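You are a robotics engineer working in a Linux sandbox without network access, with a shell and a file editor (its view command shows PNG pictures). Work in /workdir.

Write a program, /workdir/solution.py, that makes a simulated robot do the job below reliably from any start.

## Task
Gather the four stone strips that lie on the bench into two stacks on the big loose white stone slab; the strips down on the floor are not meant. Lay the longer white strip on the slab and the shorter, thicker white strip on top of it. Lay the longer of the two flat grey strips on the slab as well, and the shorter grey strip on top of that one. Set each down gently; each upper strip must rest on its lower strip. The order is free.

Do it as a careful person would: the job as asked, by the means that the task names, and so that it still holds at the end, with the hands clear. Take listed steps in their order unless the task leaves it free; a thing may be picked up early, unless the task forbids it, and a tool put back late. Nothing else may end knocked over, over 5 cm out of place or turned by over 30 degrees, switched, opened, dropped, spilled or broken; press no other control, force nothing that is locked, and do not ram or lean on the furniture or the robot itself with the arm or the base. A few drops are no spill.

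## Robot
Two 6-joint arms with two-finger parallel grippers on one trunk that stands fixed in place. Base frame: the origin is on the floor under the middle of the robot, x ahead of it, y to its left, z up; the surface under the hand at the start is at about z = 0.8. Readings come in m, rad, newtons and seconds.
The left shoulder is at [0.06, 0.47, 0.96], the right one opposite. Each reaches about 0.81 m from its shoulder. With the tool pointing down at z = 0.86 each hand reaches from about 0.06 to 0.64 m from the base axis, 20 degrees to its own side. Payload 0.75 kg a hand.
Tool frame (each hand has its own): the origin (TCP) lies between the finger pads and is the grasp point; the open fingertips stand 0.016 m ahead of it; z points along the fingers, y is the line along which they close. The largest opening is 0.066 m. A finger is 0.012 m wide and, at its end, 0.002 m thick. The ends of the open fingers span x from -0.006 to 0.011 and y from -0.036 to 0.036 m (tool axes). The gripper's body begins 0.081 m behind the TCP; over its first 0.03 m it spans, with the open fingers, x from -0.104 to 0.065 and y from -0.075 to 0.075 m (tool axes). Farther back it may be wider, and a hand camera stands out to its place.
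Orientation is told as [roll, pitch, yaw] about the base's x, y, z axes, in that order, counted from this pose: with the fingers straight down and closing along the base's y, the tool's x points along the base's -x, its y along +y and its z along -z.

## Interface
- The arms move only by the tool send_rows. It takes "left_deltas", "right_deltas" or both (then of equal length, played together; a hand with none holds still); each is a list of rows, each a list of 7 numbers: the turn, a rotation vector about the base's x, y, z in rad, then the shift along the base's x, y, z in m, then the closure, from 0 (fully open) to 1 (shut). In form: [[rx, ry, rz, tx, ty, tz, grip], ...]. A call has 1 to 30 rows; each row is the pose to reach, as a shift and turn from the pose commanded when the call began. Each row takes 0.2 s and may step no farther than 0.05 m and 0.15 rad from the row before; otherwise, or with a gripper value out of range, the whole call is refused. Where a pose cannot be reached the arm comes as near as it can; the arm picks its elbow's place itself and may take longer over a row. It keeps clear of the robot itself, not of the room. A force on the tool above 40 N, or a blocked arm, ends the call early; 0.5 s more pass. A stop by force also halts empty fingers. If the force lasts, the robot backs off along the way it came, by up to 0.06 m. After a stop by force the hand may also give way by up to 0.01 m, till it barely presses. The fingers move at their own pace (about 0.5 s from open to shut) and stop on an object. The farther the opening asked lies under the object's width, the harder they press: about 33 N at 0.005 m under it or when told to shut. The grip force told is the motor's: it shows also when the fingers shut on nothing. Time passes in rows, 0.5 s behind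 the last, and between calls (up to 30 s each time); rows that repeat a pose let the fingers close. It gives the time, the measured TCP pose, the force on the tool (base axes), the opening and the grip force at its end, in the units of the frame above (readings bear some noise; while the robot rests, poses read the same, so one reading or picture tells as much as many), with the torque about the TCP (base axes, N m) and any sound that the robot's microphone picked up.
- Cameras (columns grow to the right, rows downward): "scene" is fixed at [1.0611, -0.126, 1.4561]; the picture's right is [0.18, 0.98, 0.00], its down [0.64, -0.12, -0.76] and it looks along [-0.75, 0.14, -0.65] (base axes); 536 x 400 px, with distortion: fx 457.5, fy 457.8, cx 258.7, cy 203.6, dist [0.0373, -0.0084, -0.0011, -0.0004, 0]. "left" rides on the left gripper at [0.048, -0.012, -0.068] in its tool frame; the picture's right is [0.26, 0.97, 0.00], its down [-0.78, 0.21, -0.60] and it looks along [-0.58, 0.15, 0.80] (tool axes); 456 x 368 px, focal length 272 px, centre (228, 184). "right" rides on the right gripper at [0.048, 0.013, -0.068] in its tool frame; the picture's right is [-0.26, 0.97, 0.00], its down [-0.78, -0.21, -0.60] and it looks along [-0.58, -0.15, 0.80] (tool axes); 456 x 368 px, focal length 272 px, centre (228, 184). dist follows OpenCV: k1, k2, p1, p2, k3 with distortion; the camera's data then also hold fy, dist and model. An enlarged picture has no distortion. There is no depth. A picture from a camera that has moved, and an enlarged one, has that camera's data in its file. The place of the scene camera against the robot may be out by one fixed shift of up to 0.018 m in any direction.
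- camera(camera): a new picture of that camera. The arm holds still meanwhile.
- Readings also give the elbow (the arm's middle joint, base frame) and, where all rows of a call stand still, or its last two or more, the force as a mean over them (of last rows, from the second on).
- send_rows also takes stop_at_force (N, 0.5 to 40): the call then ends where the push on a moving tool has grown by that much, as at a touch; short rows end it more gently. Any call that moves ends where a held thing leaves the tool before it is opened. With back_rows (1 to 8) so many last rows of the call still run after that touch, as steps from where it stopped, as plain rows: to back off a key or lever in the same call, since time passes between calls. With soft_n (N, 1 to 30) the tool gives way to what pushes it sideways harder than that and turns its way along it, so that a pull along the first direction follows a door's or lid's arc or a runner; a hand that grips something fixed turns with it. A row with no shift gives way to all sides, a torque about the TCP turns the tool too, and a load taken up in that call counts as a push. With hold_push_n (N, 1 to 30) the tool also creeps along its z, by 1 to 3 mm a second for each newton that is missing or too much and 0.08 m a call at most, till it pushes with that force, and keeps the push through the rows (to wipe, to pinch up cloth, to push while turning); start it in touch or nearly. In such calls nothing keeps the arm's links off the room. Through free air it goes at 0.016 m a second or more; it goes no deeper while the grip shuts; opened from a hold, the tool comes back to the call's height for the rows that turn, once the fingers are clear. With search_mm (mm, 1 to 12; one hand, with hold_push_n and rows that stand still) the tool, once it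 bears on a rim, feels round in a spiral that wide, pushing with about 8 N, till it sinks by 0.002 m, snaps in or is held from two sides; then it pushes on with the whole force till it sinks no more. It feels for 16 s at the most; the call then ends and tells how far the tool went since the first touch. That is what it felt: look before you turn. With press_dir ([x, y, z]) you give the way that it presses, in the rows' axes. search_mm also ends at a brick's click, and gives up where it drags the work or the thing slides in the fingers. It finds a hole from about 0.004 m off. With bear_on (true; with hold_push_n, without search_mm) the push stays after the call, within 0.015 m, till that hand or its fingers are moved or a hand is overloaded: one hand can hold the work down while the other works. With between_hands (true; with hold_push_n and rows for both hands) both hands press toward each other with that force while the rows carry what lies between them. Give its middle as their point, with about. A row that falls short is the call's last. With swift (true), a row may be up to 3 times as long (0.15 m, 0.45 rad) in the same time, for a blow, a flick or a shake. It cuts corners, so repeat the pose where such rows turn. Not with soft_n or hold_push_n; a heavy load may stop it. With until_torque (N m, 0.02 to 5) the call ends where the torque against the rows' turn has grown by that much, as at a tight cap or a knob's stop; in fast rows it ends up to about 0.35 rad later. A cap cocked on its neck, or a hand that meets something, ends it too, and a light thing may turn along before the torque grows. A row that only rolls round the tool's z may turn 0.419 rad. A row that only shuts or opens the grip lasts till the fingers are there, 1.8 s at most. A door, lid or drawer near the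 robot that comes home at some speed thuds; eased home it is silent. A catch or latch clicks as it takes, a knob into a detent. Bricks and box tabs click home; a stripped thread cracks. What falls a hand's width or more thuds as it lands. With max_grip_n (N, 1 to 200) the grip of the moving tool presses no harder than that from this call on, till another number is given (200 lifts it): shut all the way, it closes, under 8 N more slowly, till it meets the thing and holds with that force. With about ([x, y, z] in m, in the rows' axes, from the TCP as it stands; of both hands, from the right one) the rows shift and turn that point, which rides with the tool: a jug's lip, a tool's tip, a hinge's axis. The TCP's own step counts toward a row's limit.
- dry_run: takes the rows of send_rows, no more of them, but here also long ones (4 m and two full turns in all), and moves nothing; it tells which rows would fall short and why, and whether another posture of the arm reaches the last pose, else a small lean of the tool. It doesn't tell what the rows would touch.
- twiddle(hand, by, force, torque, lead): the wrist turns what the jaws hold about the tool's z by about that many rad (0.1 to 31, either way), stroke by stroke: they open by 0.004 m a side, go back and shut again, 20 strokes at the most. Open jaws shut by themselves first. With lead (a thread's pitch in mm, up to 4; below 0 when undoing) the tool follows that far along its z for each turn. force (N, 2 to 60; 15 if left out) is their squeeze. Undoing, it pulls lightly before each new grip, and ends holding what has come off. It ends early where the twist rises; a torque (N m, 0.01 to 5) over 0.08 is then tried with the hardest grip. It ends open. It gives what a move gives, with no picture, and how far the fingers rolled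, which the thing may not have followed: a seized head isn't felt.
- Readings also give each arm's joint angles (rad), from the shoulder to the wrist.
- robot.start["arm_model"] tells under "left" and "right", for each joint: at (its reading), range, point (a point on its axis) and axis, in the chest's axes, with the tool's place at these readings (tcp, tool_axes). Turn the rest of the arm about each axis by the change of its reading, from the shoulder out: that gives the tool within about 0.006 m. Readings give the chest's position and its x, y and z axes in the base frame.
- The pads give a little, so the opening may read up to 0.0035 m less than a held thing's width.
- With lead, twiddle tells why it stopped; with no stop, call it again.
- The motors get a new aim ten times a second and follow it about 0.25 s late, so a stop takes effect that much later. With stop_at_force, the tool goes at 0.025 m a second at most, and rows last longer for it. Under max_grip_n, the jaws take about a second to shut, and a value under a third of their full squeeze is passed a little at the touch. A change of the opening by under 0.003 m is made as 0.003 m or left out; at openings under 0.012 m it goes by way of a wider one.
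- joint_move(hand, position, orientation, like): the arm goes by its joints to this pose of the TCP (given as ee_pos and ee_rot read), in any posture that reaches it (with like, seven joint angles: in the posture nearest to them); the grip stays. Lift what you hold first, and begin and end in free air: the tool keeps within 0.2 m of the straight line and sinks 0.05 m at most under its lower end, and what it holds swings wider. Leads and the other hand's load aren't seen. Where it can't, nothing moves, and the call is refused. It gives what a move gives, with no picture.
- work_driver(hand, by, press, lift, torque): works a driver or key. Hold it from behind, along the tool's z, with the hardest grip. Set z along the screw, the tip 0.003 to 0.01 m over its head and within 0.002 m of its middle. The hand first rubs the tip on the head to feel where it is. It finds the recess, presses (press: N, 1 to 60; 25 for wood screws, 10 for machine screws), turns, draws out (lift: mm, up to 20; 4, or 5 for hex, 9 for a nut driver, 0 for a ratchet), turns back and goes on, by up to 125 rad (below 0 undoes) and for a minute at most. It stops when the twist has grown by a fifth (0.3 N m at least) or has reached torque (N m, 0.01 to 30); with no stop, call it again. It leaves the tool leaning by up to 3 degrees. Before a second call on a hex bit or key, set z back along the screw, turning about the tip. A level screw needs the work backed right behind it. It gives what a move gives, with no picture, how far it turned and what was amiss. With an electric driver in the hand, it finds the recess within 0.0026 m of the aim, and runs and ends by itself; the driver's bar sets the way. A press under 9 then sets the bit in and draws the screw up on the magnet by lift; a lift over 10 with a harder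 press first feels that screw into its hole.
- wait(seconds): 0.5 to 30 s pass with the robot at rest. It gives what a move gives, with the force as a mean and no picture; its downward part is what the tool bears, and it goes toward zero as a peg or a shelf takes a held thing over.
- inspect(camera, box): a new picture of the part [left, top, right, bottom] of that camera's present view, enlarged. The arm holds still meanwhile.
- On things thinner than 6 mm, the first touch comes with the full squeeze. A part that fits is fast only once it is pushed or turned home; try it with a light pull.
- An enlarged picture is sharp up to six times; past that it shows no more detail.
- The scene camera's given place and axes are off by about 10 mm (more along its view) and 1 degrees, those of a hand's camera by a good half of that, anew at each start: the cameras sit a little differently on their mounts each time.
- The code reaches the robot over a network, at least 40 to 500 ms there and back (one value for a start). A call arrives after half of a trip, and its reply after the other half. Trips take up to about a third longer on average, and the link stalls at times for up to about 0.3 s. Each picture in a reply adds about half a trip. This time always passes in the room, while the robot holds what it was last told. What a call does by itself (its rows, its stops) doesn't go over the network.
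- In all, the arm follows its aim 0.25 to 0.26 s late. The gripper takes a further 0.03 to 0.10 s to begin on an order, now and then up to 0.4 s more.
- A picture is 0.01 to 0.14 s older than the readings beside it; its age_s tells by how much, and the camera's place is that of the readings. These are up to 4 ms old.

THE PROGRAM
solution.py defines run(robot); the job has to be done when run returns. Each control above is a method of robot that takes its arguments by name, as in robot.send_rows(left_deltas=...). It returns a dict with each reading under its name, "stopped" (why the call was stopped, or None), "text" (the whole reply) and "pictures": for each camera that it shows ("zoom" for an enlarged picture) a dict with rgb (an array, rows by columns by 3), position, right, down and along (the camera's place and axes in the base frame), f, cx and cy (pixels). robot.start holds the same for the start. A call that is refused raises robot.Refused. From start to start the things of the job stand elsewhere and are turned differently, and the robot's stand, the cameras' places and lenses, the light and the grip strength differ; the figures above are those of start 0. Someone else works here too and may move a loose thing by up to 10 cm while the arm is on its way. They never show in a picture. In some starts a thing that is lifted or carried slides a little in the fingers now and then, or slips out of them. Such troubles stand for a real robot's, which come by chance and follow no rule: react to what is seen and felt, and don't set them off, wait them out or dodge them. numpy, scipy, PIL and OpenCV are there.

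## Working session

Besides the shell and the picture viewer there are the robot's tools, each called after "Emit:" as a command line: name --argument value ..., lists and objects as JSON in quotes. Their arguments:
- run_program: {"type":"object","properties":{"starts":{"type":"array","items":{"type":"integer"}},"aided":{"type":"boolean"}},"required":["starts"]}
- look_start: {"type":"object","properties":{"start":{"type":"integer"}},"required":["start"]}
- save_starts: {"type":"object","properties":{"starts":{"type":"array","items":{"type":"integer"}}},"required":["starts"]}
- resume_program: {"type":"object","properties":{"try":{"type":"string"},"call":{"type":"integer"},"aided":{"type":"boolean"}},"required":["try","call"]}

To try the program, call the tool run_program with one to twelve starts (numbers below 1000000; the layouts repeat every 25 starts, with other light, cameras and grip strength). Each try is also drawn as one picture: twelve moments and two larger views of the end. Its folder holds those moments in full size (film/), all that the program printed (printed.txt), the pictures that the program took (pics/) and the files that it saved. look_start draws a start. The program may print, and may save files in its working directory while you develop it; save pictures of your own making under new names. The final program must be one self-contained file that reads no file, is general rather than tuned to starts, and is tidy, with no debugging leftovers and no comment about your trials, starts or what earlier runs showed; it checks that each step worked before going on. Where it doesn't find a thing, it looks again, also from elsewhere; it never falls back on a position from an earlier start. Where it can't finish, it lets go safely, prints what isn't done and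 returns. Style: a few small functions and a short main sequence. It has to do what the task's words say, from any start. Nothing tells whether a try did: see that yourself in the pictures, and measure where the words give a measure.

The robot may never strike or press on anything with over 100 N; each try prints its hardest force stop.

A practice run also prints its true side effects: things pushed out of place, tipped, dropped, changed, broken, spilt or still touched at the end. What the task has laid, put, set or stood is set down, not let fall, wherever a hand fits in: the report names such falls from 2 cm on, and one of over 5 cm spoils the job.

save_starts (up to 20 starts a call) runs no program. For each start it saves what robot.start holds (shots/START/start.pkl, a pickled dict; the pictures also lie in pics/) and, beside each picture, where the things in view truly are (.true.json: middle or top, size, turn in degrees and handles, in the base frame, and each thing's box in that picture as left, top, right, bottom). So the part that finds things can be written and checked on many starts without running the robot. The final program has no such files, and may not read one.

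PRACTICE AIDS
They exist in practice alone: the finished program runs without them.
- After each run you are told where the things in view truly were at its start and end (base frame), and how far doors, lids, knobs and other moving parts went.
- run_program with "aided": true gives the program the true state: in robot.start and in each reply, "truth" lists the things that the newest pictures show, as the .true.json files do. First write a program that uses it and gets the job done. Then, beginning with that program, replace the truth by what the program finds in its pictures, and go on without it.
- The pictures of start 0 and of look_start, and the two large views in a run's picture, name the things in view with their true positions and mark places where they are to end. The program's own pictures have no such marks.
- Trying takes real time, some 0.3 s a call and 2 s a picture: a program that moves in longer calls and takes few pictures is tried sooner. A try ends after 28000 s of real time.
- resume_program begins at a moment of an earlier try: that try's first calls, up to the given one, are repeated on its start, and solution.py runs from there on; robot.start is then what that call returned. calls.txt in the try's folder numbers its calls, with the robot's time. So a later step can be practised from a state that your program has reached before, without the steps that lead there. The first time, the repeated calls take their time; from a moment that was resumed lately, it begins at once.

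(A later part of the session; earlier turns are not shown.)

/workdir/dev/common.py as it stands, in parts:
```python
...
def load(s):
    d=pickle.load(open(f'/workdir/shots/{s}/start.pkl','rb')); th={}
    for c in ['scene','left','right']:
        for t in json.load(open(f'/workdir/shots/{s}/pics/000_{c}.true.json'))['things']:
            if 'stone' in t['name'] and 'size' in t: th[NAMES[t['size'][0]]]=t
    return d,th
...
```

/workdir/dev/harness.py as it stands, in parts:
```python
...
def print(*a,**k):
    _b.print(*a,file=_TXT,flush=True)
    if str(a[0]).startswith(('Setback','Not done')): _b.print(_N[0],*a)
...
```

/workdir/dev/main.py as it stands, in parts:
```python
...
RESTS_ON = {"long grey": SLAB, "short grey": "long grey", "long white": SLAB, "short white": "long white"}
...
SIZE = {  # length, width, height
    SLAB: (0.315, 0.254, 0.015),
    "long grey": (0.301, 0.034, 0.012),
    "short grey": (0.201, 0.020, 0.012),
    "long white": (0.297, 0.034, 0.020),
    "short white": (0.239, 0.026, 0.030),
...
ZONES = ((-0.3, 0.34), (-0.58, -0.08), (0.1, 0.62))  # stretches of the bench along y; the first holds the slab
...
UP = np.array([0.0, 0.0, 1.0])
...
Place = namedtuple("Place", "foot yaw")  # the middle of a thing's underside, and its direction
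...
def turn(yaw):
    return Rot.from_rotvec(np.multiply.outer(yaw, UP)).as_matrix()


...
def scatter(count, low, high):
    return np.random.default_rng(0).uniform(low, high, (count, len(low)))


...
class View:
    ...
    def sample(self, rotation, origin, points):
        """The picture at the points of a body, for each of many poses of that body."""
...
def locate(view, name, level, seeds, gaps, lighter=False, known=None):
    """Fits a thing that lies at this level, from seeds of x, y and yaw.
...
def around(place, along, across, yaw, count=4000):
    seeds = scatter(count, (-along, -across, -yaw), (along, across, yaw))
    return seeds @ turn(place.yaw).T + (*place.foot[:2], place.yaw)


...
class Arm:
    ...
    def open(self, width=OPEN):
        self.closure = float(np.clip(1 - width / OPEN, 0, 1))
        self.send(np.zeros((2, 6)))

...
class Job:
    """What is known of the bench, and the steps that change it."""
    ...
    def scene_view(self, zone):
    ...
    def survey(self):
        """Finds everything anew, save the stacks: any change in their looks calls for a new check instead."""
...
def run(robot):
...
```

Emit:
save_starts --starts '[125,126,127,128,129,130,131,132,133,134,135,136,137,138,139,140,141,142,143,144]'

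```text
shots/125: start.pkl, pics/000_scene.true.json, pics/000_right.true.json, pics/000_left.true.json
shots/126: start.pkl, pics/000_scene.true.json, pics/000_right.true.json, pics/000_left.true.json
shots/127: start.pkl, pics/000_scene.true.json, pics/000_right.true.json, pics/000_left.true.json
shots/128: start.pkl, pics/000_scene.true.json, pics/000_right.true.json, pics/000_left.true.json
shots/129: start.pkl, pics/000_scene.true.json, pics/000_right.true.json, pics/000_left.true.json
shots/130: start.pkl, pics/000_scene.true.json, pics/000_right.true.json, pics/000_left.true.json
shots/131: start.pkl, pics/000_scene.true.json, pics/000_right.true.json, pics/000_left.true.json
shots/132: start.pkl, pics/000_scene.true.json, pics/000_right.true.json, pics/000_left.true.json
shots/133: start.pkl, pics/000_scene.true.json, pics/000_right.true.json, pics/000_left.true.json
shots/134: start.pkl, pics/000_scene.true.json, pics/000_right.true.json, pics/000_left.true.json
shots/135: start.pkl, pics/000_scene.true.json, pics/000_right.true.json, pics/000_left.true.json
shots/136: start.pkl, pics/000_scene.true.json, pics/000_right.true.json, pics/000_left.true.json
shots/137: start.pkl, pics/000_scene.true.json, pics/000_right.true.json, pics/000_left.true.json
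shots/138: start.pkl, pics/000_scene.true.json, pics/000_right.true.json, pics/000_left.true.json
shots/139: start.pkl, pics/000_scene.true.json, pics/000_right.true.json, pics/000_left.true.json
shots/140: start.pkl, pics/000_scene.true.json, pics/000_right.true.json, pics/000_left.true.json
shots/141: start.pkl, pics/000_scene.true.json, pics/000_right.true.json, pics/000_left.true.json
shots/142: start.pkl, pics/000_scene.true.json, pics/000_right.true.json, pics/000_left.true.json
shots/143: start.pkl, pics/000_scene.true.json, pics/000_right.true.json, pics/000_left.true.json
shots/144: start.pkl, pics/000_scene.true.json, pics/000_right.true.json, pics/000_left.true.json
```

```bash
cd /workdir; ls shots | wc -l; ls shots/50 shots/50/pics; python -c "
import pickle
s=pickle.load(open('shots/50/start.pkl','rb')); p=s['pictures']['scene']; print({k:(v if k!='rgb' else v.shape) for k,v in p.items()})
S,o=pickle.load(open('runs/012_start27/survey.pkl','rb'))
for n,kw,r in o:
    if n=='inspect': print(kw,{k:(v if k!='rgb' else v.shape) for k,v in r['pictures']['zoom'].items() if k in('rgb','f','cx','cy')})
"; head -c 700 shots/50/pics/000_scene.true.json
```

```text
100
shots/50:
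pics
start.pkl

shots/50/pics:
000_left.json
000_left.png
000_left.true.json
000_right.json
000_right.png
000_right.true.json
000_scene.json
000_scene.png
000_scene.true.json
{'position': array([0.7628, 0.5088, 1.507 ]), 'right': array([-0.7699,  0.6381,  0.    ]), 'down': array([ 0.4612,  0.5564, -0.6911]), 'along': array([-0.441 , -0.5321, -0.7227]), 'f': 377.3, 'cx': 258.7, 'cy': 203.6, 'fy': 377.6, 'dist': array([ 0.0373, -0.0084, -0.0011, -0.0004,  0.    ]), 'model': 'radial', 'age_s': 0.072, 'rgb': (400, 536, 3)}
{'camera': 'scene', 'box': [52, 154, 376, 387]} {'f': 759.0, 'cx': 341.2, 'cy': 87.1, 'rgb': (396, 536, 3)}
{'camera': 'scene', 'box': [0, 141, 218, 346]} {'f': 882.6, 'cx': 535.3, 'cy': 120.8, 'rgb': (396, 536, 3)}
{'camera': 'scene', 'box': [243, 174, 526, 400]} {'f': 802.6, 'cx': 49.2, 'cy': 51.9, 'rgb': (396, 536, 3)}
{"time_s": 0.0, "things": [{"name": "stone strip", "centre": [0.441, 0.219, 0.81], "size": [0.297, 0.034, 0.02], "yaw": 6.0, "tilt": 0, "foot_top_z": [0.8, 0.82], "box": [227, 242, 339, 352]}, {"name": "white stone slab", "centre": [0.444, -0.022, 0.807], "size": [0.315, 0.254, 0.015], "yaw": 169.0, "tilt": 0, "foot_top_z": [0.8, 0.815], "box": [153, 168, 282, 294]}, {"name": "stone strip", "centre": [0.522, 0.31, 0.815], "size": [0.239, 0.026, 0.03], "yaw": 7.0, "tilt": 0, "foot_top_z": [0.8, 0.83], "box": [235, 299, 335, 408]}, {"name": "broken stone strip", "centre": [0.466, -0.249, 0.806], "size": [0.301, 0.034, 0.012], "yaw": 10.0, "tilt": 0, "foot_top_z": [0.8, 0.812], "box": [108, 145
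```

```bash
cd /workdir/dev; cat > offline.py <<'E'
import pickle,json,glob,os,numpy as np,cv2,main as M
np.set_printoptions(suppress=True,linewidth=220,precision=3)
N={.297:'long white',.239:'short white',.301:'long grey',.201:'short grey',.315:'slab'}
def truth(things): return {N[t['size'][0]]:t for t in things if 'stone' in t['name'] and t.get('size') and t['size'][0] in N}
class Shot:
    "zooms made from the start picture"
    def __init__(s,n):
        s.start=pickle.load(open(f'/workdir/shots/{n}/start.pkl','rb')); s.truth=truth(json.load(open(f'/workdir/shots/{n}/pics/000_scene.true.json'))['things'])
    def inspect(s,camera,box):
        p=s.start['pictures']['scene']; K=np.array([[p['f'],0,p['cx']],[0,p['fy'],p['cy']],[0,0,1]])
        l,t,r,b=box; z=min(536/(r-l),396/(b-t)); f=p['f']*z; cx=268-((l+r)/2-p['cx'])*z; cy=198-((t+b)/2-p['cy'])*z
        m=cv2.initUndistortRectifyMap(K,p['dist'],None,np.array([[f,0,cx],[0,f,cy],[0,0,1]]),(536,396),cv2.CV_32FC1)
        return {'pictures':{'zoom':dict(p,f=f,cx=cx,cy=cy,rgb=cv2.remap(p['rgb'],*m,cv2.INTER_CUBIC))}}
class Real:
    "zooms as the robot gave them"
    def __init__(s,run):
        d=f'/workdir/runs/{run}'
        if os.path.exists(d+'/survey.pkl'): s.start,L=pickle.load(open(d+'/survey.pkl','rb'))
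        else:
            n=run.split('start')[1]; L=[(a,c,r) for a,b,c,r in pickle.load(open(d+'/log.pkl','rb'))[0]]; s.start=dict(L[0][2]); s.start.update(pickle.load(open('/workdir/shots/0/start.pkl','rb')))
            j=json.load(open(d+'/pics/000_scene.json')) if os.path.exists(d+'/pics/000_scene.json') else None
        s.z=[r for n,kw,r in L if n=='inspect'][:3]; s.i=0; s.truth={}
        for r in s.z: s.truth.update(truth(r['truth']))
        s.after=s.z[0]
    def inspect(s,camera,box): s.i+=1; return s.z[(s.i-1)%3]
def job(k):
    R=Shot(k) if str(k).isdigit() else Real(k); J=M.Job(R)
    if hasattr(R,'after'):
        for a in J.arms: a.reply=R.after
    return R,J
SHOTS=sorted(int(d) for d in os.listdir('/workdir/shots'))
REAL=[d.split('/')[-1] for d in sorted(glob.glob('/workdir/runs/012*'))]+[f'011_start{s}' for s in(25,26,28,29,30)]+[f'010_start{s}' for s in(9,11,12,14,15,17,18)]+[f'009_start{s}' for s in(3,4,5,6,7,8)]+[f'008_start{s}' for s in(1,10,13,19)]+[f'007_start{s}' for s in(0,2,16)]
E
cat > t9.py <<'E'
# colours of the true things
from offline import *
from main import *
from multiprocessing import Pool
cv2.setNumThreads(1)
def one(k):
    R,J=job(k); views=[J.scene_view(z) for z in ZONES]; out={}; off=np.zeros(3)
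    for n in ['slab','long white','short white','long grey','short grey']:
        t=R.truth.get(n)
        if not t: continue
        P=Place(np.append(t['centre'][:2],.8)+off,np.radians(t['yaw'])); best=None
        for v in views:
            if not v.zone[0]-.05<P.foot[1]<v.zone[1]+.05: continue
            r=locate(v,n,.8,around(P,*((.05,.05,.06) if n=='slab' else (.02,.018,.06)),3000),(.007,.003),n=='slab')
            if best is None or r.score>best[0].score: best=r,v
        r,v=best
        if n=='slab': off=r.place.foot-P.foot; pts=scatter(400,(-.11,-.09,.015),(.11,.11,.015))
        else: pts=np.linspace(-.45,.45,24)[:,None]*(SIZE[n][0],0,0)+SIZE[n][2]*UP
        c=v.sample(turn(r.place.yaw)[None],r.place.foot[None],pts)[0]; c=c[c[:,3]>.999,:3]
        if n!='slab':
            side=np.r_[pts*(1,1,0)+(0,SIZE[n][1]/2+.03,0),pts*(1,1,0)-(0,SIZE[n][1]/2+.03,0)]
            b=v.sample(turn(r.place.yaw)[None],r.place.foot[None],side)[0]; b=b[b[:,3]>.999,:3]
        else: b=c
        if len(c) and len(b): out[n]=dict(score=r.score,share=r.share,place=tuple(r.place),col=np.median(c,0),sd=c.std(0),bench=np.median(b,0))
    return k,out
if __name__=='__main__':
    with Pool(2) as p: D=dict(p.map(one,REAL+SHOTS))
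    pickle.dump(D,open('colours.pkl','wb'))
E
time OMP_NUM_THREADS=1 OPENBLAS_NUM_THREADS=1 python t9.py
python - <<'E'
import pickle,numpy as np
np.set_printoptions(suppress=True,linewidth=220,precision=2)
D=pickle.load(open('/workdir/dev/colours.pkl','rb'))
for n in ['slab','long white','short white','long grey','short grey']:
    R=[(k,d[n]['score'],d[n]['share'],*(d[n]['col']-(d['slab']['col'] if n!='slab' else 0)),*d[n]['sd'],*(d[n]['col']-d[n]['bench'])) for k,d in D.items() if n in d]
    A=np.array([r[1:] for r in R]); print(n,len(A),' score share | col-slab | sd | col-bench'); 
    for q in(0,2,10,50,90,98,100): print('  ',q,np.percentile(A,q,0))
    print('   lowest score',[(R[i][0],round(A[i,0],2),round(A[i,1],2)) for i in np.argsort(A[:,0])[:8]])
    print('   darkest',[(R[i][0],A[i,2:5]) for i in np.argsort(A[:,2])[:4]],'lightest',[(R[i][0],A[i,2:5]) for i in np.argsort(-A[:,2])[:4]])
E
```

```text
multiprocessing.pool.RemoteTraceback: 
"""
Traceback (most recent call last):
  File "/workdir/dev/t9.py", line 7, in one
    R,J=job(k); views=[J.scene_view(z) for z in ZONES]; out={}; off=np.zeros(3)
                       ~~~~~~~~~~~~^^^
  File "/workdir/dev/main.py", line 531, in scene_view
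    for hull in arm.hulls():
                ~~~~~~~~~^^
  File "/workdir/dev/main.py", line 431, in hulls
    wrist, elbow = self.from_tool(-0.2 * UP), self.read("elbow")
                   ~~~~~~~~~~~~~~^^^^^^^^^^^
  File "/workdir/dev/main.py", line 312, in from_tool
    return points @ (self.attitude.as_matrix() @ FINGERS_DOWN).T + self.read("ee_pos")
                     ^^^^^^^^^^^^^
  File "/workdir/dev/main.py", line 305, in attitude
    return Rot.from_euler("xyz", self.read("ee_rot"))
                                 ~~~~~~~~~^^^^^^^^^^
  File "/workdir/dev/main.py", line 301, in read
    return np.array(self.reply[f"{self.side}_{name}"])
                    ~~~~~~~~~~^^^^^^^^^^^^^^^^^^^^^^^
KeyError: 'left_ee_rot'
"""

The above exception was the direct cause of the following exception:

Traceback (most recent call last):
  File "/workdir/dev/t9.py", line 27, in <module>
    with Pool(2) as p: D=dict(p.map(one,REAL+SHOTS))
                              ~~~~~^^^^^^^^^^^^^^^^
KeyError: 'left_ee_rot'

real	0m42.245s
user	1m15.158s
sys	0m0.570s
Traceback (most recent call last):
  File "<stdin>", line 3, in <module>
FileNotFoundError: [Errno 2] No such file or directory: '/workdir/dev/colours.pkl'
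```

```bash
cd /workdir/dev; sed -i "s/        s.after=s.z\[0\]/        first=[n for n,kw,r in L].index('inspect'); s.after=[r for n,kw,r in L[:first] if 'left_ee_rot' in r][-1]/" offline.py
export OMP_NUM_THREADS=1 OPENBLAS_NUM_THREADS=1; time python t9.py 2>&1 | tail -5
cat > t10.py <<'E'
import pickle,numpy as np
np.set_printoptions(suppress=True,linewidth=220,precision=2)
D=pickle.load(open('/workdir/dev/colours.pkl','rb'))
for n in ['slab','long white','short white','long grey','short grey']:
    R=[(k,d[n]['score'],d[n]['share'],*(d[n]['col']-(d['slab']['col'] if n!='slab' else 0)),*d[n]['sd'],*(d[n]['col']-d[n]['bench'])) for k,d in D.items() if n in d]
    A=np.array([r[1:] for r in R]); print(n,len(A),' score share | col-slab | sd | col-bench'); 
    for q in(0,2,10,50,90,98,100): print('  ',q,np.percentile(A,q,0))
    print('   lowest score',[(R[i][0],round(float(A[i,0]),2),round(float(A[i,1]),2)) for i in np.argsort(A[:,0])[:8]])
    print('   darkest',[(R[i][0],A[i,2:5]) for i in np.argsort(A[:,2])[:4]],'lightest',[(R[i][0],A[i,2:5]) for i in np.argsort(-A[:,2])[:4]])
E
python t10.py
```

```text
slab 137  score share | col-slab | sd | col-bench
   0 [ 0.33  0.65  5.15 -0.34  0.01  0.02  0.01  0.02  0.    0.    0.  ]
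   2 [ 0.37  0.8   5.21 -0.31  0.14  0.03  0.01  0.02  0.    0.    0.  ]
   10 [ 0.43  0.95  5.29 -0.2   0.26  0.04  0.01  0.03  0.    0.    0.  ]
   50 [ 0.48  1.    5.41 -0.09  0.4   0.06  0.01  0.04  0.    0.    0.  ]
   90 [0.5  1.   5.5  0.04 0.54 0.08 0.02 0.08 0.   0.   0.  ]
   98 [0.51 1.   5.52 0.13 0.63 0.09 0.02 0.15 0.   0.   0.  ]
   100 [0.52 1.   5.57 0.16 0.69 0.09 0.04 0.16 0.   0.   0.  ]
   lowest score [(86, 0.33, 0.65), (4, 0.36, 0.78), (105, 0.36, 0.81), (3, 0.37, 0.8), (132, 0.37, 0.81), (107, 0.38, 0.8), (19, 0.39, 0.85), (59, 0.39, 0.88)]
   darkest [(55, array([5.15, 0.04, 0.28])), ('012_start32', array([ 5.17, -0.09,  0.36])), (100, array([ 5.21, -0.1 ,  0.47])), ('010_start15', array([ 5.21, -0.02,  0.45]))] lightest [(108, array([ 5.57, -0.08,  0.01])), (112, array([ 5.54, -0.13,  0.1 ])), (82, array([ 5.52, -0.22,  0.14])), ('011_start25', array([ 5.52, -0.04,  0.24]))]
long white 137  score share | col-slab | sd | col-bench
   0 [ 0.26  0.55 -0.   -0.03 -0.45  0.    0.    0.    0.26 -0.04 -0.57]
   2 [ 0.37  0.79  0.02  0.01 -0.35  0.01  0.01  0.01  0.32 -0.01 -0.43]
   10 [ 0.44  1.    0.04  0.02 -0.28  0.01  0.01  0.01  0.48  0.02 -0.28]
   50 [ 0.49  1.    0.07  0.03 -0.19  0.02  0.01  0.03  0.61  0.05 -0.06]
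   90 [ 0.52  1.    0.12  0.06 -0.15  0.05  0.02  0.06  0.72  0.09  0.02]
   98 [ 0.53  1.    0.15  0.09 -0.12  0.06  0.05  0.09  0.75  0.14  0.05]
   100 [ 0.54  1.    0.22  0.21 -0.01  0.07  0.1   0.1   0.77  0.23  0.08]
   lowest score [(63, 0.26, 0.55), (67, 0.34, 0.74), (4, 0.36, 0.79), (100, 0.38, 0.81), (131, 0.4, 0.83), (59, 0.4, 0.79), (104, 0.41, 0.85), (107, 0.41, 0.84)]
   darkest [('012_start34', array([-0.  ,  0.02, -0.11])), (108, array([ 0.01,  0.08, -0.01])), (69, array([ 0.02,  0.01, -0.15])), ('010_start18', array([ 0.03,  0.03, -0.13]))] lightest [(55, array([ 0.22,  0.03, -0.19])), (100, array([ 0.17,  0.04, -0.26])), (135, array([ 0.15,  0.05, -0.21])), (94, array([ 0.15,  0.05, -0.28]))]
short white 137  score share | col-slab | sd | col-bench
   0 [ 0.17  0.39 -0.15 -0.04 -0.42  0.    0.    0.   -0.02 -0.05 -0.5 ]
   2 [ 0.26  0.68  0.    0.   -0.36  0.    0.    0.01  0.01 -0.01 -0.36]
   10 [ 0.4   0.94  0.03  0.02 -0.3   0.01  0.01  0.02  0.25  0.01 -0.24]
   50 [ 0.46  1.    0.08  0.04 -0.2   0.03  0.01  0.04  0.55  0.05 -0.06]
   90 [ 0.49  1.    0.14  0.07 -0.14  0.05  0.02  0.09  0.68  0.1   0.01]
   98 [ 0.52  1.    0.17  0.12 -0.09  0.08  0.05  0.12  0.77  0.14  0.04]
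   100 [ 0.53  1.    0.23  0.21 -0.01  0.18  0.12  0.19  0.82  0.22  0.06]
   lowest score [(144, 0.17, 0.45), (69, 0.18, 0.39), (111, 0.22, 0.55), (59, 0.27, 0.79), (126, 0.32, 0.92), (63, 0.35, 0.74), (131, 0.36, 0.73), (60, 0.36, 0.81)]
   darkest [('011_start26', array([-0.15,  0.02, -0.06])), ('008_start19', array([-0.03,  0.03, -0.11])), ('010_start14', array([-0.01,  0.03, -0.1 ])), (69, array([ 0.01,  0.01, -0.14]))] lightest [(55, array([ 0.23,  0.03, -0.18])), (78, array([ 0.19,  0.07, -0.3 ])), (79, array([ 0.17,  0.04, -0.33])), (100, array([ 0.17,  0.05, -0.28]))]
long grey 137  score share | col-slab | sd | col-bench
   0 [ 0.26  0.79 -1.04 -0.01 -0.16  0.03  0.    0.01 -0.68 -0.02 -0.03]
   2 [ 0.31  0.81 -0.46  0.05 -0.15  0.03  0.01  0.01 -0.01  0.06 -0.02]
   10 [ 0.34  1.   -0.41  0.06 -0.14  0.03  0.01  0.02  0.06  0.08 -0.01]
   50 [ 0.4   1.   -0.35  0.07 -0.09  0.06  0.02  0.02  0.21  0.09  0.02]
   90 [ 0.46  1.   -0.3   0.09  0.08  0.1   0.02  0.04  0.26  0.1   0.1 ]
   98 [ 0.48  1.   -0.27  0.09  0.24  0.12  0.03  0.04  0.29  0.11  0.12]
   100 [ 0.49  1.   -0.25  0.1   0.42  0.14  0.03  0.06  0.29  0.12  0.15]
   lowest score [(53, 0.26, 1.0), (86, 0.28, 0.81), (64, 0.3, 1.0), (110, 0.31, 1.0), (85, 0.31, 1.0), ('012_start34', 0.32, 0.79), (5, 0.32, 1.0), (1, 0.32, 1.0)]
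   darkest [(53, array([-1.04, -0.01,  0.22])), (132, array([-0.49,  0.09, -0.05])), (55, array([-0.47,  0.08, -0.15])), (134, array([-0.45,  0.08, -0.09]))] lightest [(139, array([-0.25,  0.02,  0.14])), (14, array([-0.26,  0.06,  0.05])), ('012_start27', array([-0.27,  0.07,  0.29])), (111, array([-0.27,  0.07,  0.32]))]
short grey 137  score share | col-slab | sd | col-bench
   0 [ 0.18  0.57 -1.24 -0.03 -0.24  0.03  0.01  0.01 -0.73 -0.03 -0.03]
   2 [ 0.23  0.67 -1.17  0.01 -0.15  0.03  0.01  0.01 -0.64 -0.01 -0.03]
   10 [ 0.3   1.   -0.9   0.05 -0.14  0.04  0.01  0.01 -0.37  0.04 -0.01]
   50 [ 0.4   1.   -0.41  0.07 -0.08  0.05  0.02  0.02  0.21  0.09  0.03]
   90 [ 0.46  1.   -0.34  0.08  0.08  0.1   0.03  0.04  0.27  0.11  0.08]
   98 [ 0.48  1.   -0.31  0.09  0.24  0.14  0.05  0.05  0.28  0.12  0.13]
   100 [ 0.48  1.   -0.28  0.09  0.41  0.16  0.08  0.09  0.29  0.12  0.18]
   lowest score [(59, 0.18, 0.66), (84, 0.19, 0.57), (50, 0.23, 0.84), (110, 0.23, 1.0), (66, 0.24, 1.0), (17, 0.25, 0.6), (51, 0.25, 0.67), (136, 0.27, 1.0)]
   darkest [(131, array([-1.24, -0.03,  0.01])), (106, array([-1.24,  0.01,  0.15])), (76, array([-1.17,  0.05, -0.04])), (81, array([-1.17,  0.01, -0.18]))] lightest [(139, array([-0.28,  0.02,  0.15])), ('009_start6', array([-0.29,  0.07, -0.14])), (100, array([-0.29,  0.08, -0.13])), (103, array([-0.31,  0.08, -0.  ]))]
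real	1m10.407s
user	2m12.144s
sys	0m1.729s
```

```bash
cd /workdir/dev; export OMP_NUM_THREADS=1 OPENBLAS_NUM_THREADS=1; cat > t11.py <<'E'
from offline import *
from main import *
np.set_printoptions(precision=2)
D=pickle.load(open('colours.pkl','rb')); R_={}
def bench(v,q):
    c=v.sample(np.eye(3)[None],np.zeros((1,3)),scatter(600,(.3,v.zone[0],.8),(.6,v.zone[1],.8)))[0]; c=c[c[:,3]>.999,:3]
    return np.median(c[c[:,0]<=np.percentile(c[:,0],q)],0)
for k,d in D.items():
    R,J=job(k); views=[J.scene_view(z) for z in ZONES]
    for n in RESTS_ON:
        if n not in d or d[n]['col'][0]-d['slab']['col'][0]<-.6: continue
        foot,yaw=d[n]['place']
        for v in views:
            if not v.zone[0]<foot[1]<v.zone[1]: continue
            pts=np.linspace(-.45,.45,24).reshape(6,4,1)*(SIZE[n][0],0,0)+SIZE[n][2]*UP
            c=v.sample(turn(yaw)[None],foot[None],pts)[0].mean(1); c=c[c[:,3]>.999,:3]
            for q in(60,100): R_.setdefault((n.split()[1],q),[]).extend(c-bench(v,q))
for key,A in R_.items():
    print(key,len(A))
    for q in(.3,2,10,50,90,98,99.7): print('  ',q,np.percentile(A,q,0))
E
python t11.py
```

```text
('grey', 60) 2513
   0.3 [-0.06 -0.1  -0.05]
   2 [ 0.02  0.04 -0.03]
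   10 [ 0.11  0.06 -0.01]
   50 [0.27 0.08 0.03]
   90 [0.44 0.1  0.07]
   98 [0.58 0.11 0.12]
   99.7 [2.65 0.12 0.44]
('grey', 100) 2513
   0.3 [-0.22  0.04 -0.06]
   2 [-0.15  0.05 -0.04]
   10 [-0.05  0.06 -0.02]
   50 [0.15 0.08 0.02]
   90 [0.31 0.09 0.07]
   98 [0.37 0.1  0.11]
   99.7 [0.42 0.11 0.14]
('white', 60) 2529
   0.3 [ 0.39 -0.06 -0.53]
   2 [ 0.42 -0.01 -0.44]
   10 [ 0.48  0.03 -0.29]
   50 [ 0.58  0.06 -0.08]
   90 [0.68 0.1  0.01]
   98 [0.81 0.16 0.05]
   99.7 [1.03 0.28 0.08]
('white', 100) 2529
   0.3 [ 0.22 -0.06 -0.51]
   2 [ 0.3  -0.01 -0.42]
   10 [ 0.37  0.02 -0.28]
   50 [ 0.46  0.05 -0.09]
   90 [0.55 0.09 0.01]
   98 [0.6  0.15 0.05]
   99.7 [0.72 0.26 0.09]
```

```bash
cd /workdir/dev; wc -l main.py; sed -n 1,420p main.py
```

```text
808 main.py
"""Gathers the four stone strips into two stacks on the slab.

The scene camera finds the things by fitting their outlines to its picture. A hand's own camera then
measures each strip against the fingertips, and strips are taken up and set down by touch.
"""
from collections import Counter, namedtuple
from copy import deepcopy
from functools import lru_cache
from itertools import product

import cv2
import numpy as np
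from scipy.spatial.transform import Rotation as Rot

BENCH = 0.8
SLAB = "slab"
RESTS_ON = {"long grey": SLAB, "short grey": "long grey", "long white": SLAB, "short white": "long white"}
UPPERS = {name for name, below in RESTS_ON.items() if below != SLAB}
SIZE = {  # length, width, height
    SLAB: (0.315, 0.254, 0.015),
    "long grey": (0.301, 0.034, 0.012),
    "short grey": (0.201, 0.020, 0.012),
    "long white": (0.297, 0.034, 0.020),
    "short white": (0.239, 0.026, 0.030),
}
SLAB_OUTLINE = np.array([(0.156, 0.127), (-0.116, 0.127), (-0.158, -0.125), (0.024, -0.127), (0.158, -0.033)])
COLOUR = {  # a top face's colour less the slab's, in a View's channels, and its spread
    "white": ((0.1, 0.02, -0.22), (0.18, 0.12, 0.25)),
    "grey": ((-0.36, 0.075, -0.05), (0.18, 0.05, 0.2)),
}
ZONES = ((-0.3, 0.34), (-0.58, -0.08), (0.1, 0.62))  # stretches of the bench along y; the first holds the slab
NEAR, FAR = 0.22, 0.7  # the free part of the bench along x

UP = np.array([0.0, 0.0, 1.0])
FINGERS_DOWN = np.diag([-1.0, 1.0, -1.0])
TIP = np.array([0.003, 0.0, 0.016])  # between the fingertips, in the tool frame
OPEN = 0.066
JOINTS = [0, 1, 3, 4, 5, 6]
PLAY = np.array([3.5, 19, 9.5, 2, 5.5, 4]) * 1e-3  # how far friction makes each joint trail its command
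LEANS = np.radians(np.arange(0, 36, 5))
CLEARANCE = 0.03
FAINT, CLEAR = 0.17, 0.25  # scores of sightings
SLIGHT, MARKED = 0.12, 0.33  # changes in a thing's looks; a shadow makes less than a marked one
TRIES = 12

Place = namedtuple("Place", "foot yaw")  # the middle of a thing's underside, and its direction
Sighting = namedtuple("Sighting", "place score share tilt hull")
Grip = namedtuple("Grip", "name lean hang")  # hang: the fingertips' reading above the strip's underside


class Setback(Exception):
    """A step didn't work out: the hand lets go and the bench is looked at anew."""


# Geometry

def heading(yaw):
    return np.stack([np.cos(yaw), np.sin(yaw), np.zeros_like(yaw)], -1)


def turn(yaw):
    return Rot.from_rotvec(np.multiply.outer(yaw, UP)).as_matrix()


def attitude(yaw, lean=0.0):
    return Rot.from_euler("xyz", [0, -lean, yaw])


def nearest_way(yaw, wanted):
    """Of a strip's two directions, the one nearer to the wanted one."""
    return wanted + (yaw - wanted + np.pi / 2) % np.pi - np.pi / 2


def difference(a, b):
    """How far strip place a lies from b: along it, across it and in direction."""
    return np.abs([*((a.foot - b.foot) @ turn(b.yaw))[:2], nearest_way(a.yaw - b.yaw, 0)])


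def atop(name, place):
    return Place(place.foot + SIZE[name][2] * UP, place.yaw)


def outline(name):
    return SLAB_OUTLINE if name == SLAB else np.array([(1, 1), (-1, 1), (-1, -1), (1, -1)]) * SIZE[name][:2] / 2


def corners(name):
    return np.vstack([np.insert(outline(name), 2, z, 1) for z in (0, SIZE[name][2])])


def spine(name, foot, yaw):
    return foot[..., None, :] + np.linspace(-0.5, 0.5, 13)[:, None] * SIZE[name][0] * heading(yaw)[..., None, :]


def distance(a, b):
    """The least distance between two spines."""
    return np.linalg.norm(a[..., :, None, :] - b[..., None, :, :], axis=-1).min((-2, -1))


def inset(points, name, place):
    """How far points lie inside a thing's outline; below zero outside it."""
    edge = np.roll(outline(name), -1, 0) - outline(name)
    inward = edge[:, ::-1] * (-1, 1) / np.linalg.norm(edge, axis=1)[:, None]
    return (((points - place.foot) @ turn(place.yaw))[..., :2] @ inward.T - (outline(name) * inward).sum(1)).min(-1)


def box(low, high):
    return np.stack(np.meshgrid(*zip(low, high)), -1).reshape(-1, 3)


def envelope(name, margin):
    """The corners of a box round a strip."""
    half = np.divide(SIZE[name], 2)
    return box(-half - margin, half + margin) + half * UP


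def finger_outlines(opening, length=1.0):
    """The fingers' silhouettes as their hand's camera sees them, in the tool frame."""
    tip = np.array([(0.0074, 0.001, 0.016), (-0.0007, 0.0, 0.016)]) + (0, opening / 2, 0)
    root = tip + length * np.array([(0.0079, 0.0071, -0.03), (-0.0058, 0.0, -0.03)])
    return np.array([root[0], *tip, root[1]]) * np.array([[(1, -1, 1)], [(1, 1, 1)]])


def scatter(count, low, high):
    return np.random.default_rng(0).uniform(low, high, (count, len(low)))


def climb(rate, seeds, stride, rounds=12):
    """Improves the best seeds by ever smaller random steps; returns those that are left, best first, and its rate."""
    rng = np.random.default_rng(0)
    rates = np.concatenate([rate(part) for part in np.array_split(seeds, len(seeds) // 1000 + 1)])
    for size in np.geomspace(1, 0.2, rounds):
        best = np.argsort(-rates)[:int(60 * size ** 1.5)]
        seeds, rates = seeds[best], rates[best]
        shape = (len(seeds), 600 // len(seeds))
        tries = seeds[:, None] + stride(seeds, size * rng.random((*shape, 1)) * rng.normal(size=(*shape, seeds.shape[1])))
        tried = rate(tries.reshape(-1, seeds.shape[1])).reshape(shape)
        for i in np.flatnonzero(tried.max(1) > rates):
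            seeds[i], rates[i] = tries[i, tried[i].argmax()], tried[i].max()
    return seeds[np.argsort(-rates)], rates.max()


# Seeing

class View:
    """A picture as log brightness, two colour ratios and a channel that marks what isn't hidden.

    The camera's pose is only roughly known, so things may seem raised and tilted by about the slack.
    For a hand's camera that error turns about the fingertips."""

    def __init__(self, picture, tip=None, slack=(0.012, 0.02, 0.02), tilt=(0.0, 0.0), shift=0.0):
        lens = np.array([[picture["f"], 0, picture["cx"]], [0, picture["f"], picture["cy"]], [0, 0, 1]])
        self.matrix = lens @ [picture["right"], picture["down"], picture["along"]]
        self.eye = np.array(picture["position"]) + shift
        self.tip, self.slack, self.tilt = tip, slack, tilt
        self.zone = self.slab_colour = None
        r, g, b = cv2.split(np.log(cv2.GaussianBlur(picture["rgb"].astype(np.float32), (0, 0), 0.8) + 10))
        self.image = cv2.merge([(r + g + b) / 3, 3 * (r - g), 3 * (b - g), np.ones_like(g)])

    def project(self, points):
        u = (points - self.eye) @ self.matrix.T
        return u[..., :2] / np.maximum(u[..., 2:], 0.002)

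    def at_level(self, point, level):
        """Where the line of sight through a point meets that level."""
        return self.eye + (point - self.eye) * (level - self.eye[2]) / (point[2] - self.eye[2])

    def hide(self, points, margin=3):
        mask = np.zeros(self.image.shape[:2], np.uint8)
        cv2.fillConvexPoly(mask, cv2.convexHull(np.int32(self.project(points).round())), 1)
        self.image[cv2.dilate(mask, np.ones((2 * margin + 1, 2 * margin + 1))) > 0] = 0

    def sample(self, rotation, origin, points):
        """The picture at the points of a body, for each of many poses of that body."""
        maps = np.float32(self.matrix @ np.concatenate([rotation, (origin - self.eye)[..., None]], -1))
        u = maps.reshape(-1, 4) @ np.float32(np.insert(points.reshape(-1, 3), 3, 1, 1)).T
        depth = np.maximum(u[2::3], 0.002)
        values = cv2.remap(self.image, u[0::3] / depth, u[1::3] / depth, cv2.INTER_LINEAR)
        return values.reshape(len(maps), *points.shape[:-1], 4)


@lru_cache(None)
def probes(name, gap):
    """Points just inside and outside a thing's top and bottom edges, indexed [side, sample, level, stretch]."""
    points, normals, weights = [], [], []
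    for a, b in zip(outline(name), np.roll(outline(name), -1, 0)):
        length = np.linalg.norm(b - a)
        normal = np.array([b[1] - a[1], a[0] - b[0]]) / length
        count = 1 if length < 0.05 else round(length / (0.02 + 4 * gap))
        chipped = 0.001 if count > 1 and name != SLAB else 0.0
        for share in np.linspace(0, 1, 4 * count + 2)[1:-1].reshape(count, 4):
            edge = a + np.outer(share, b - a) - chipped * normal
            points.append([[np.insert(edge + side * normal, 2, z, 1) for side in (-gap, gap)] for z in (SIZE[name][2], 0)])
            normals.append([*normal, 0])
            weights.append(max(length, 0.08) / count)
    return np.transpose(points, (2, 3, 1, 0, 4)), np.array(normals), np.array(weights) / sum(weights)


def edge_colours(view, name, rotation, origin, gap):
    """For many poses and each stretch of a thing's edges: the colour inside, the step across and the share in view."""
    sides = view.sample(rotation, origin, probes(name, gap)[0])
    seen = np.float32(sides[..., 3].sum(1) > 1.999)
    inside, outside = np.einsum("nk...,nsk...c->scn...", seen, sides)[:, :3] / np.maximum(seen.sum(1), 1)
    return inside, inside - outside, seen.mean(1)


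def edge_match(view, name, rotation, origin, gap, shade):
    """For many poses: how well a thing's edges show (0.5 clearly, below 0 not at all), and the share in view.

    A top that is darker than what lies beside it, and darker than shade, is taken for a shadow."""
    points, normals, weights = probes(name, gap)
    inside, step, seen = edge_colours(view, name, rotation, origin, gap)
    edge = np.sqrt(step[0] ** 2 + step[1] ** 2 + step[2] ** 2)
    edge /= edge + 0.1
    edge[:, 0] *= np.where((step[0, :, 0] + 2.5 * step[1, :, 0] < 0) & (inside[0, :, 0] < shade), 0.3, 1)
    eye = np.einsum("nji,nj->ni", rotation, view.eye - origin)
    facing = (eye @ normals.T - (points[:, :, 0].mean((0, 1)) * normals).sum(1)) / eye[:, 2:]
    bottom = 0.5 * np.clip(facing * SIZE[name][2] / 0.006, 0, 1)
    counts = np.stack([1 - bottom, bottom], 1) * seen * weights
    return (counts * (edge - 0.35)).sum((1, 2)), counts.sum((1, 2))


def edge_change(earlier, later, name, place):
    """The share of a thing's edges along which two views from one spot differ, as far as these are in both."""
    pose = turn(place.yaw)[None], place.foot[None]
    (_, a, seen_a), (_, b, seen_b) = (edge_colours(view, name, *pose, 0.004) for view in (earlier, later))
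    sizes = np.linalg.norm([a - b, a, b], axis=1)
    weights = (seen_a + seen_b == 2) * probes(name, 0.004)[2]
    return weights[sizes[0] > 0.5 * (sizes[1] + sizes[2] + 0.15)].sum() / (weights.sum() + 0.17)


def colour_mismatch(view, name, rotation, origin):
    """For many poses: the share of a strip's top that has the wrong colour."""
    if view.slab_colour is None or name == SLAB:
        return 0.0
    points = np.linspace(-0.45, 0.45, 24).reshape(6, 4, 1) * (SIZE[name][0], 0, 0) + SIZE[name][2] * UP
    top = view.sample(rotation, origin, points).mean(2)
    colour, spread = COLOUR[name.split()[1]]
    off = np.linalg.norm((top[..., :3] - view.slab_colour - colour) / spread, axis=2)
    return (np.clip(off - 1, 0, 1) * (top[..., 3] > 0.999)).mean(1)


def locate(view, name, level, seeds, gaps, lighter=False, known=None):
    """Fits a thing that lies at this level, from seeds of x, y and yaw.

    lighter: it is lighter than what it lies on. known: a place that is to hold lengthwise."""
    def poses(x):
        tilt = Rot.from_rotvec(np.insert(x[:, 4:], 2, 0, 1)).as_matrix()
        foot = np.insert(x[:, :2], 2, level, 1)
        plane = (foot if view.tip is None else (*view.tip[:2], level)) + x[:, 3:4] * UP - view.eye
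        depth = (plane * tilt[..., 2]).sum(1) / ((foot - view.eye) * tilt[..., 2]).sum(1)
        origin = view.eye + (foot - view.eye) * depth[:, None]
        if view.tip is not None:
            foot[:, :2] = (view.tip + np.einsum("nji,nj->ni", tilt, origin - view.tip))[:, :2]
        return tilt @ turn(x[:, 2]), origin, foot

    def rate(x):
        rotation, origin, foot = poses(x)
        doubt = (((x[:, 3:] - (0, *view.tilt)) / view.slack) ** 2).sum(1)
        if known:
            doubt += ((foot - known.foot) @ heading(known.yaw) / 0.005) ** 2
        match, _ = edge_match(view, name, rotation, origin, gap, shade)
        return match - 0.5 * colour_mismatch(view, name, rotation, origin) - 0.004 * doubt

    def stride(x, step):
        step = step * (0.012, 0.005, 0.04, *view.slack) * np.sqrt(gap / 0.007)
        step[..., :2] = np.einsum("nij,nkj->nki", turn(x[:, 2])[:, :2, :2], step[..., :2])
        return step

    shade = np.median(view.image[view.image[..., 3] > 0, 0]) if lighter else 0.0
    x = np.c_[seeds, np.tile((0, *view.tilt), (len(seeds), 1))]
    for gap in gaps:
        x, score = climb(rate, x, stride)
    rotation, origin, foot = poses(x[:1])
    _, share = edge_match(view, name, rotation, origin, gap, shade)
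    return Sighting(Place(foot[0], x[0, 2]), score, share[0], x[0, 4:], corners(name) @ rotation[0].T + origin[0])


def anywhere(zone, yaw=np.pi / 2):
    return scatter(40000, (NEAR, zone[0], -yaw), (FAR, zone[1], yaw))


def around(place, along, across, yaw, count=4000):
    seeds = scatter(count, (-along, -across, -yaw), (along, across, yaw))
    return seeds @ turn(place.yaw).T + (*place.foot[:2], place.yaw)


# Moving

class Arm:
    """One arm, moved by its fingertips, with the play of its soft joints made up for."""

    def __init__(self, robot, side):
        self.robot, self.side, self.reply = robot, side, robot.start
        self.model = robot.start["arm_model"][side]
        self.shoulder = np.add(robot.start["chest position"], self.model["point"][1])
        self.outward = np.sign(self.shoulder[1])
        self.play, self.closure, self.grip, self.mount = np.zeros(6), 0.0, None, None

    def read(self, name):
        return np.array(self.reply[f"{self.side}_{name}"])

    @property
    def attitude(self):
        return Rot.from_euler("xyz", self.read("ee_rot"))

    @property
    def tip(self):
        return self.from_tool(TIP)

    def from_tool(self, points):
        return points @ (self.attitude.as_matrix() @ FINGERS_DOWN).T + self.read("ee_pos")

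    def bearing(self, point):
        return np.arctan2(point[1] - self.shoulder[1], point[0] - self.shoulder[0])

    def strain(self, tip, yaw, lean):
        """How far the wrist would lie outside the arm's easy reach."""
        wrist = tip + 0.216 * (np.cos(lean) * UP - np.sin(lean) * heading(yaw)) - self.shoulder
        return np.maximum(np.linalg.norm(wrist, axis=-1) - 0.565, 0) + np.maximum(0.18 - np.linalg.norm(wrist[..., :2], axis=-1), 0)

    def easiest(self, *places):
        """The least effort with which the hand reaches all these places at one lean, and that lean."""
        return min((lean + 100 * sum(self.strain(foot + 0.04 * UP, yaw, lean) for foot, yaw in places), lean) for lean in LEANS)

    def jacobian(self, joints):
        rotation, shift, axes, points = np.eye(3), np.zeros(3), [], []
        for j, angle in zip(JOINTS, joints):
            axis, point = np.array(self.model["axis"][j]), np.array(self.model["point"][j])
            axes.append(rotation @ axis)
            points.append(rotation @ point + shift)
            swing = Rot.from_rotvec(axis * (angle - self.model["at"][j])).as_matrix()
            rotation, shift = rotation @ swing, rotation @ (point - swing @ point) + shift
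        return np.c_[axes, np.cross(axes, rotation @ self.model["tcp"] + shift - points)].T

    def joint_change(self, joints, way):
        jacobian = self.jacobian(joints)
        return np.linalg.solve(jacobian.T @ jacobian + 1e-5 * np.eye(6), jacobian.T @ way)

    def way_to(self, tip, rotation):
        return np.r_[(rotation * self.attitude.inv()).as_rotvec(), tip - rotation.apply(FINGERS_DOWN @ TIP) - self.read("ee_pos")]

    def send(self, rows):
        try:
            self.reply = self.robot.send_rows(**{f"{self.side}_deltas": np.insert(rows, 6, self.closure, 1).tolist()})
        except self.robot.Refused as refusal:
            raise Setback(f"a move of the {self.side} arm was refused: {refusal}") from None
        if self.reply["stopped"]:
            self.play = np.zeros(6)
        if self.grip and self.read("grip_width") < SIZE[self.grip.name][1] - 0.007:
            name, self.grip = self.grip.name, None
            raise Setback(f"the {name} strip slipped out of the fingers")
        return not self.reply["stopped"]

    def move(self, tip, rotation, step=0.025):
        """Goes straight to a pose, each row leading by the play that the joints take up; false if it is stopped."""
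        way, joints = self.way_to(tip, rotation), self.read("joint angles")[JOINTS]
        count = int(max(np.linalg.norm(way[3:]) / step, np.linalg.norm(way[:3]) / 0.09)) + 1
        if count > 28:
            halfway = (self.tip + tip) / 2, Rot.from_rotvec(way[:3] / 2) * self.attitude
            return self.move(*halfway, step) and self.move(tip, rotation, step)
        first_lead, rows = self.jacobian(joints) @ (PLAY * self.play), []
        for share in np.r_[0, np.linspace(0, 1, count + 1)]:
            change = self.joint_change(joints, way)
            self.play = np.clip(self.play + np.sign(change) * (np.abs(change) > 0.002), -1, 1)
            lead = self.jacobian(joints) @ (PLAY * self.play)
            spin = Rot.from_rotvec(lead[:3]) * Rot.from_rotvec(share * way[:3]) * Rot.from_rotvec(-first_lead[:3])
            rows.append([*spin.as_rotvec(), *(share * way[3:] + lead[3:] - first_lead[3:])])
            joints = joints + change / count * (share > 0)
        if not self.send(rows):
            return False
        shortfall = self.joint_change(self.read("joint angles")[JOINTS], self.way_to(tip, rotation))
        self.play = np.clip(self.play + shortfall / PLAY, -1, 1)
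        return True

    def go(self, tip, rotation, step=0.025, within=0.02):
        """Moves through free air, and again while the fingertips are farther off than asked."""
        for _ in range(3):
            if not self.move(tip, rotation, step):
                raise Setback(f"the {self.side} arm was stopped on its way")
            if np.linalg.norm(self.tip - tip) < within:
                return

    def feel_down(self, tip, rotation):
        """Lowers the hand step by step until it no longer follows, and eases off; returns how far above tip that is."""
        lag, friction = 0.0, 0.0
        while self.tip[2] > tip[2] - 0.025:
            height = self.tip[2]
            step = np.clip((height - tip[2]) / 2.5, 0.003, 0.01)
            aim, turned = (self.tip, self.attitude) if lag > 0.001 else (tip, rotation)
            if not self.move(np.append(aim[:2], height - step), turned, 0.002):
                break
            sunk, push = height - self.tip[2], self.read("contact_force")[2]
            if sunk > 0.75 * step:
                lag, friction = 0.0, min(push, 15)
                continue
            lag += step - sunk
            if push > max(12, friction + 5) or (lag > 0.008 and sunk < 0.001):
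                self.send([[0, 0, 0, 0, 0, min(lag + 0.002, 0.012)]] * 2)
                break
        return self.tip[2] - tip[2]

    def open(self, width=OPEN):
        self.closure = float(np.clip(1 - width / OPEN, 0, 1))
        self.send(np.zeros((2, 6)))

    def rise(self):
        self.move(self.tip + self.attitude.apply(0.06 * UP), self.attitude, 0.012)

    def let_go(self):
        self.grip = None
        self.open(self.read("grip_width") + 0.02)

    def withdraw(self):
        """Sets down whatever the hand still holds, and takes the hand clear of the bench and of the camera's view."""
        if self.grip:
            self.feel_down(np.append(self.tip[:2], BENCH), self.attitude)
        if self.closure == 1:
            self.let_go()
        if self.tip[2] < BENCH + 0.1:
```

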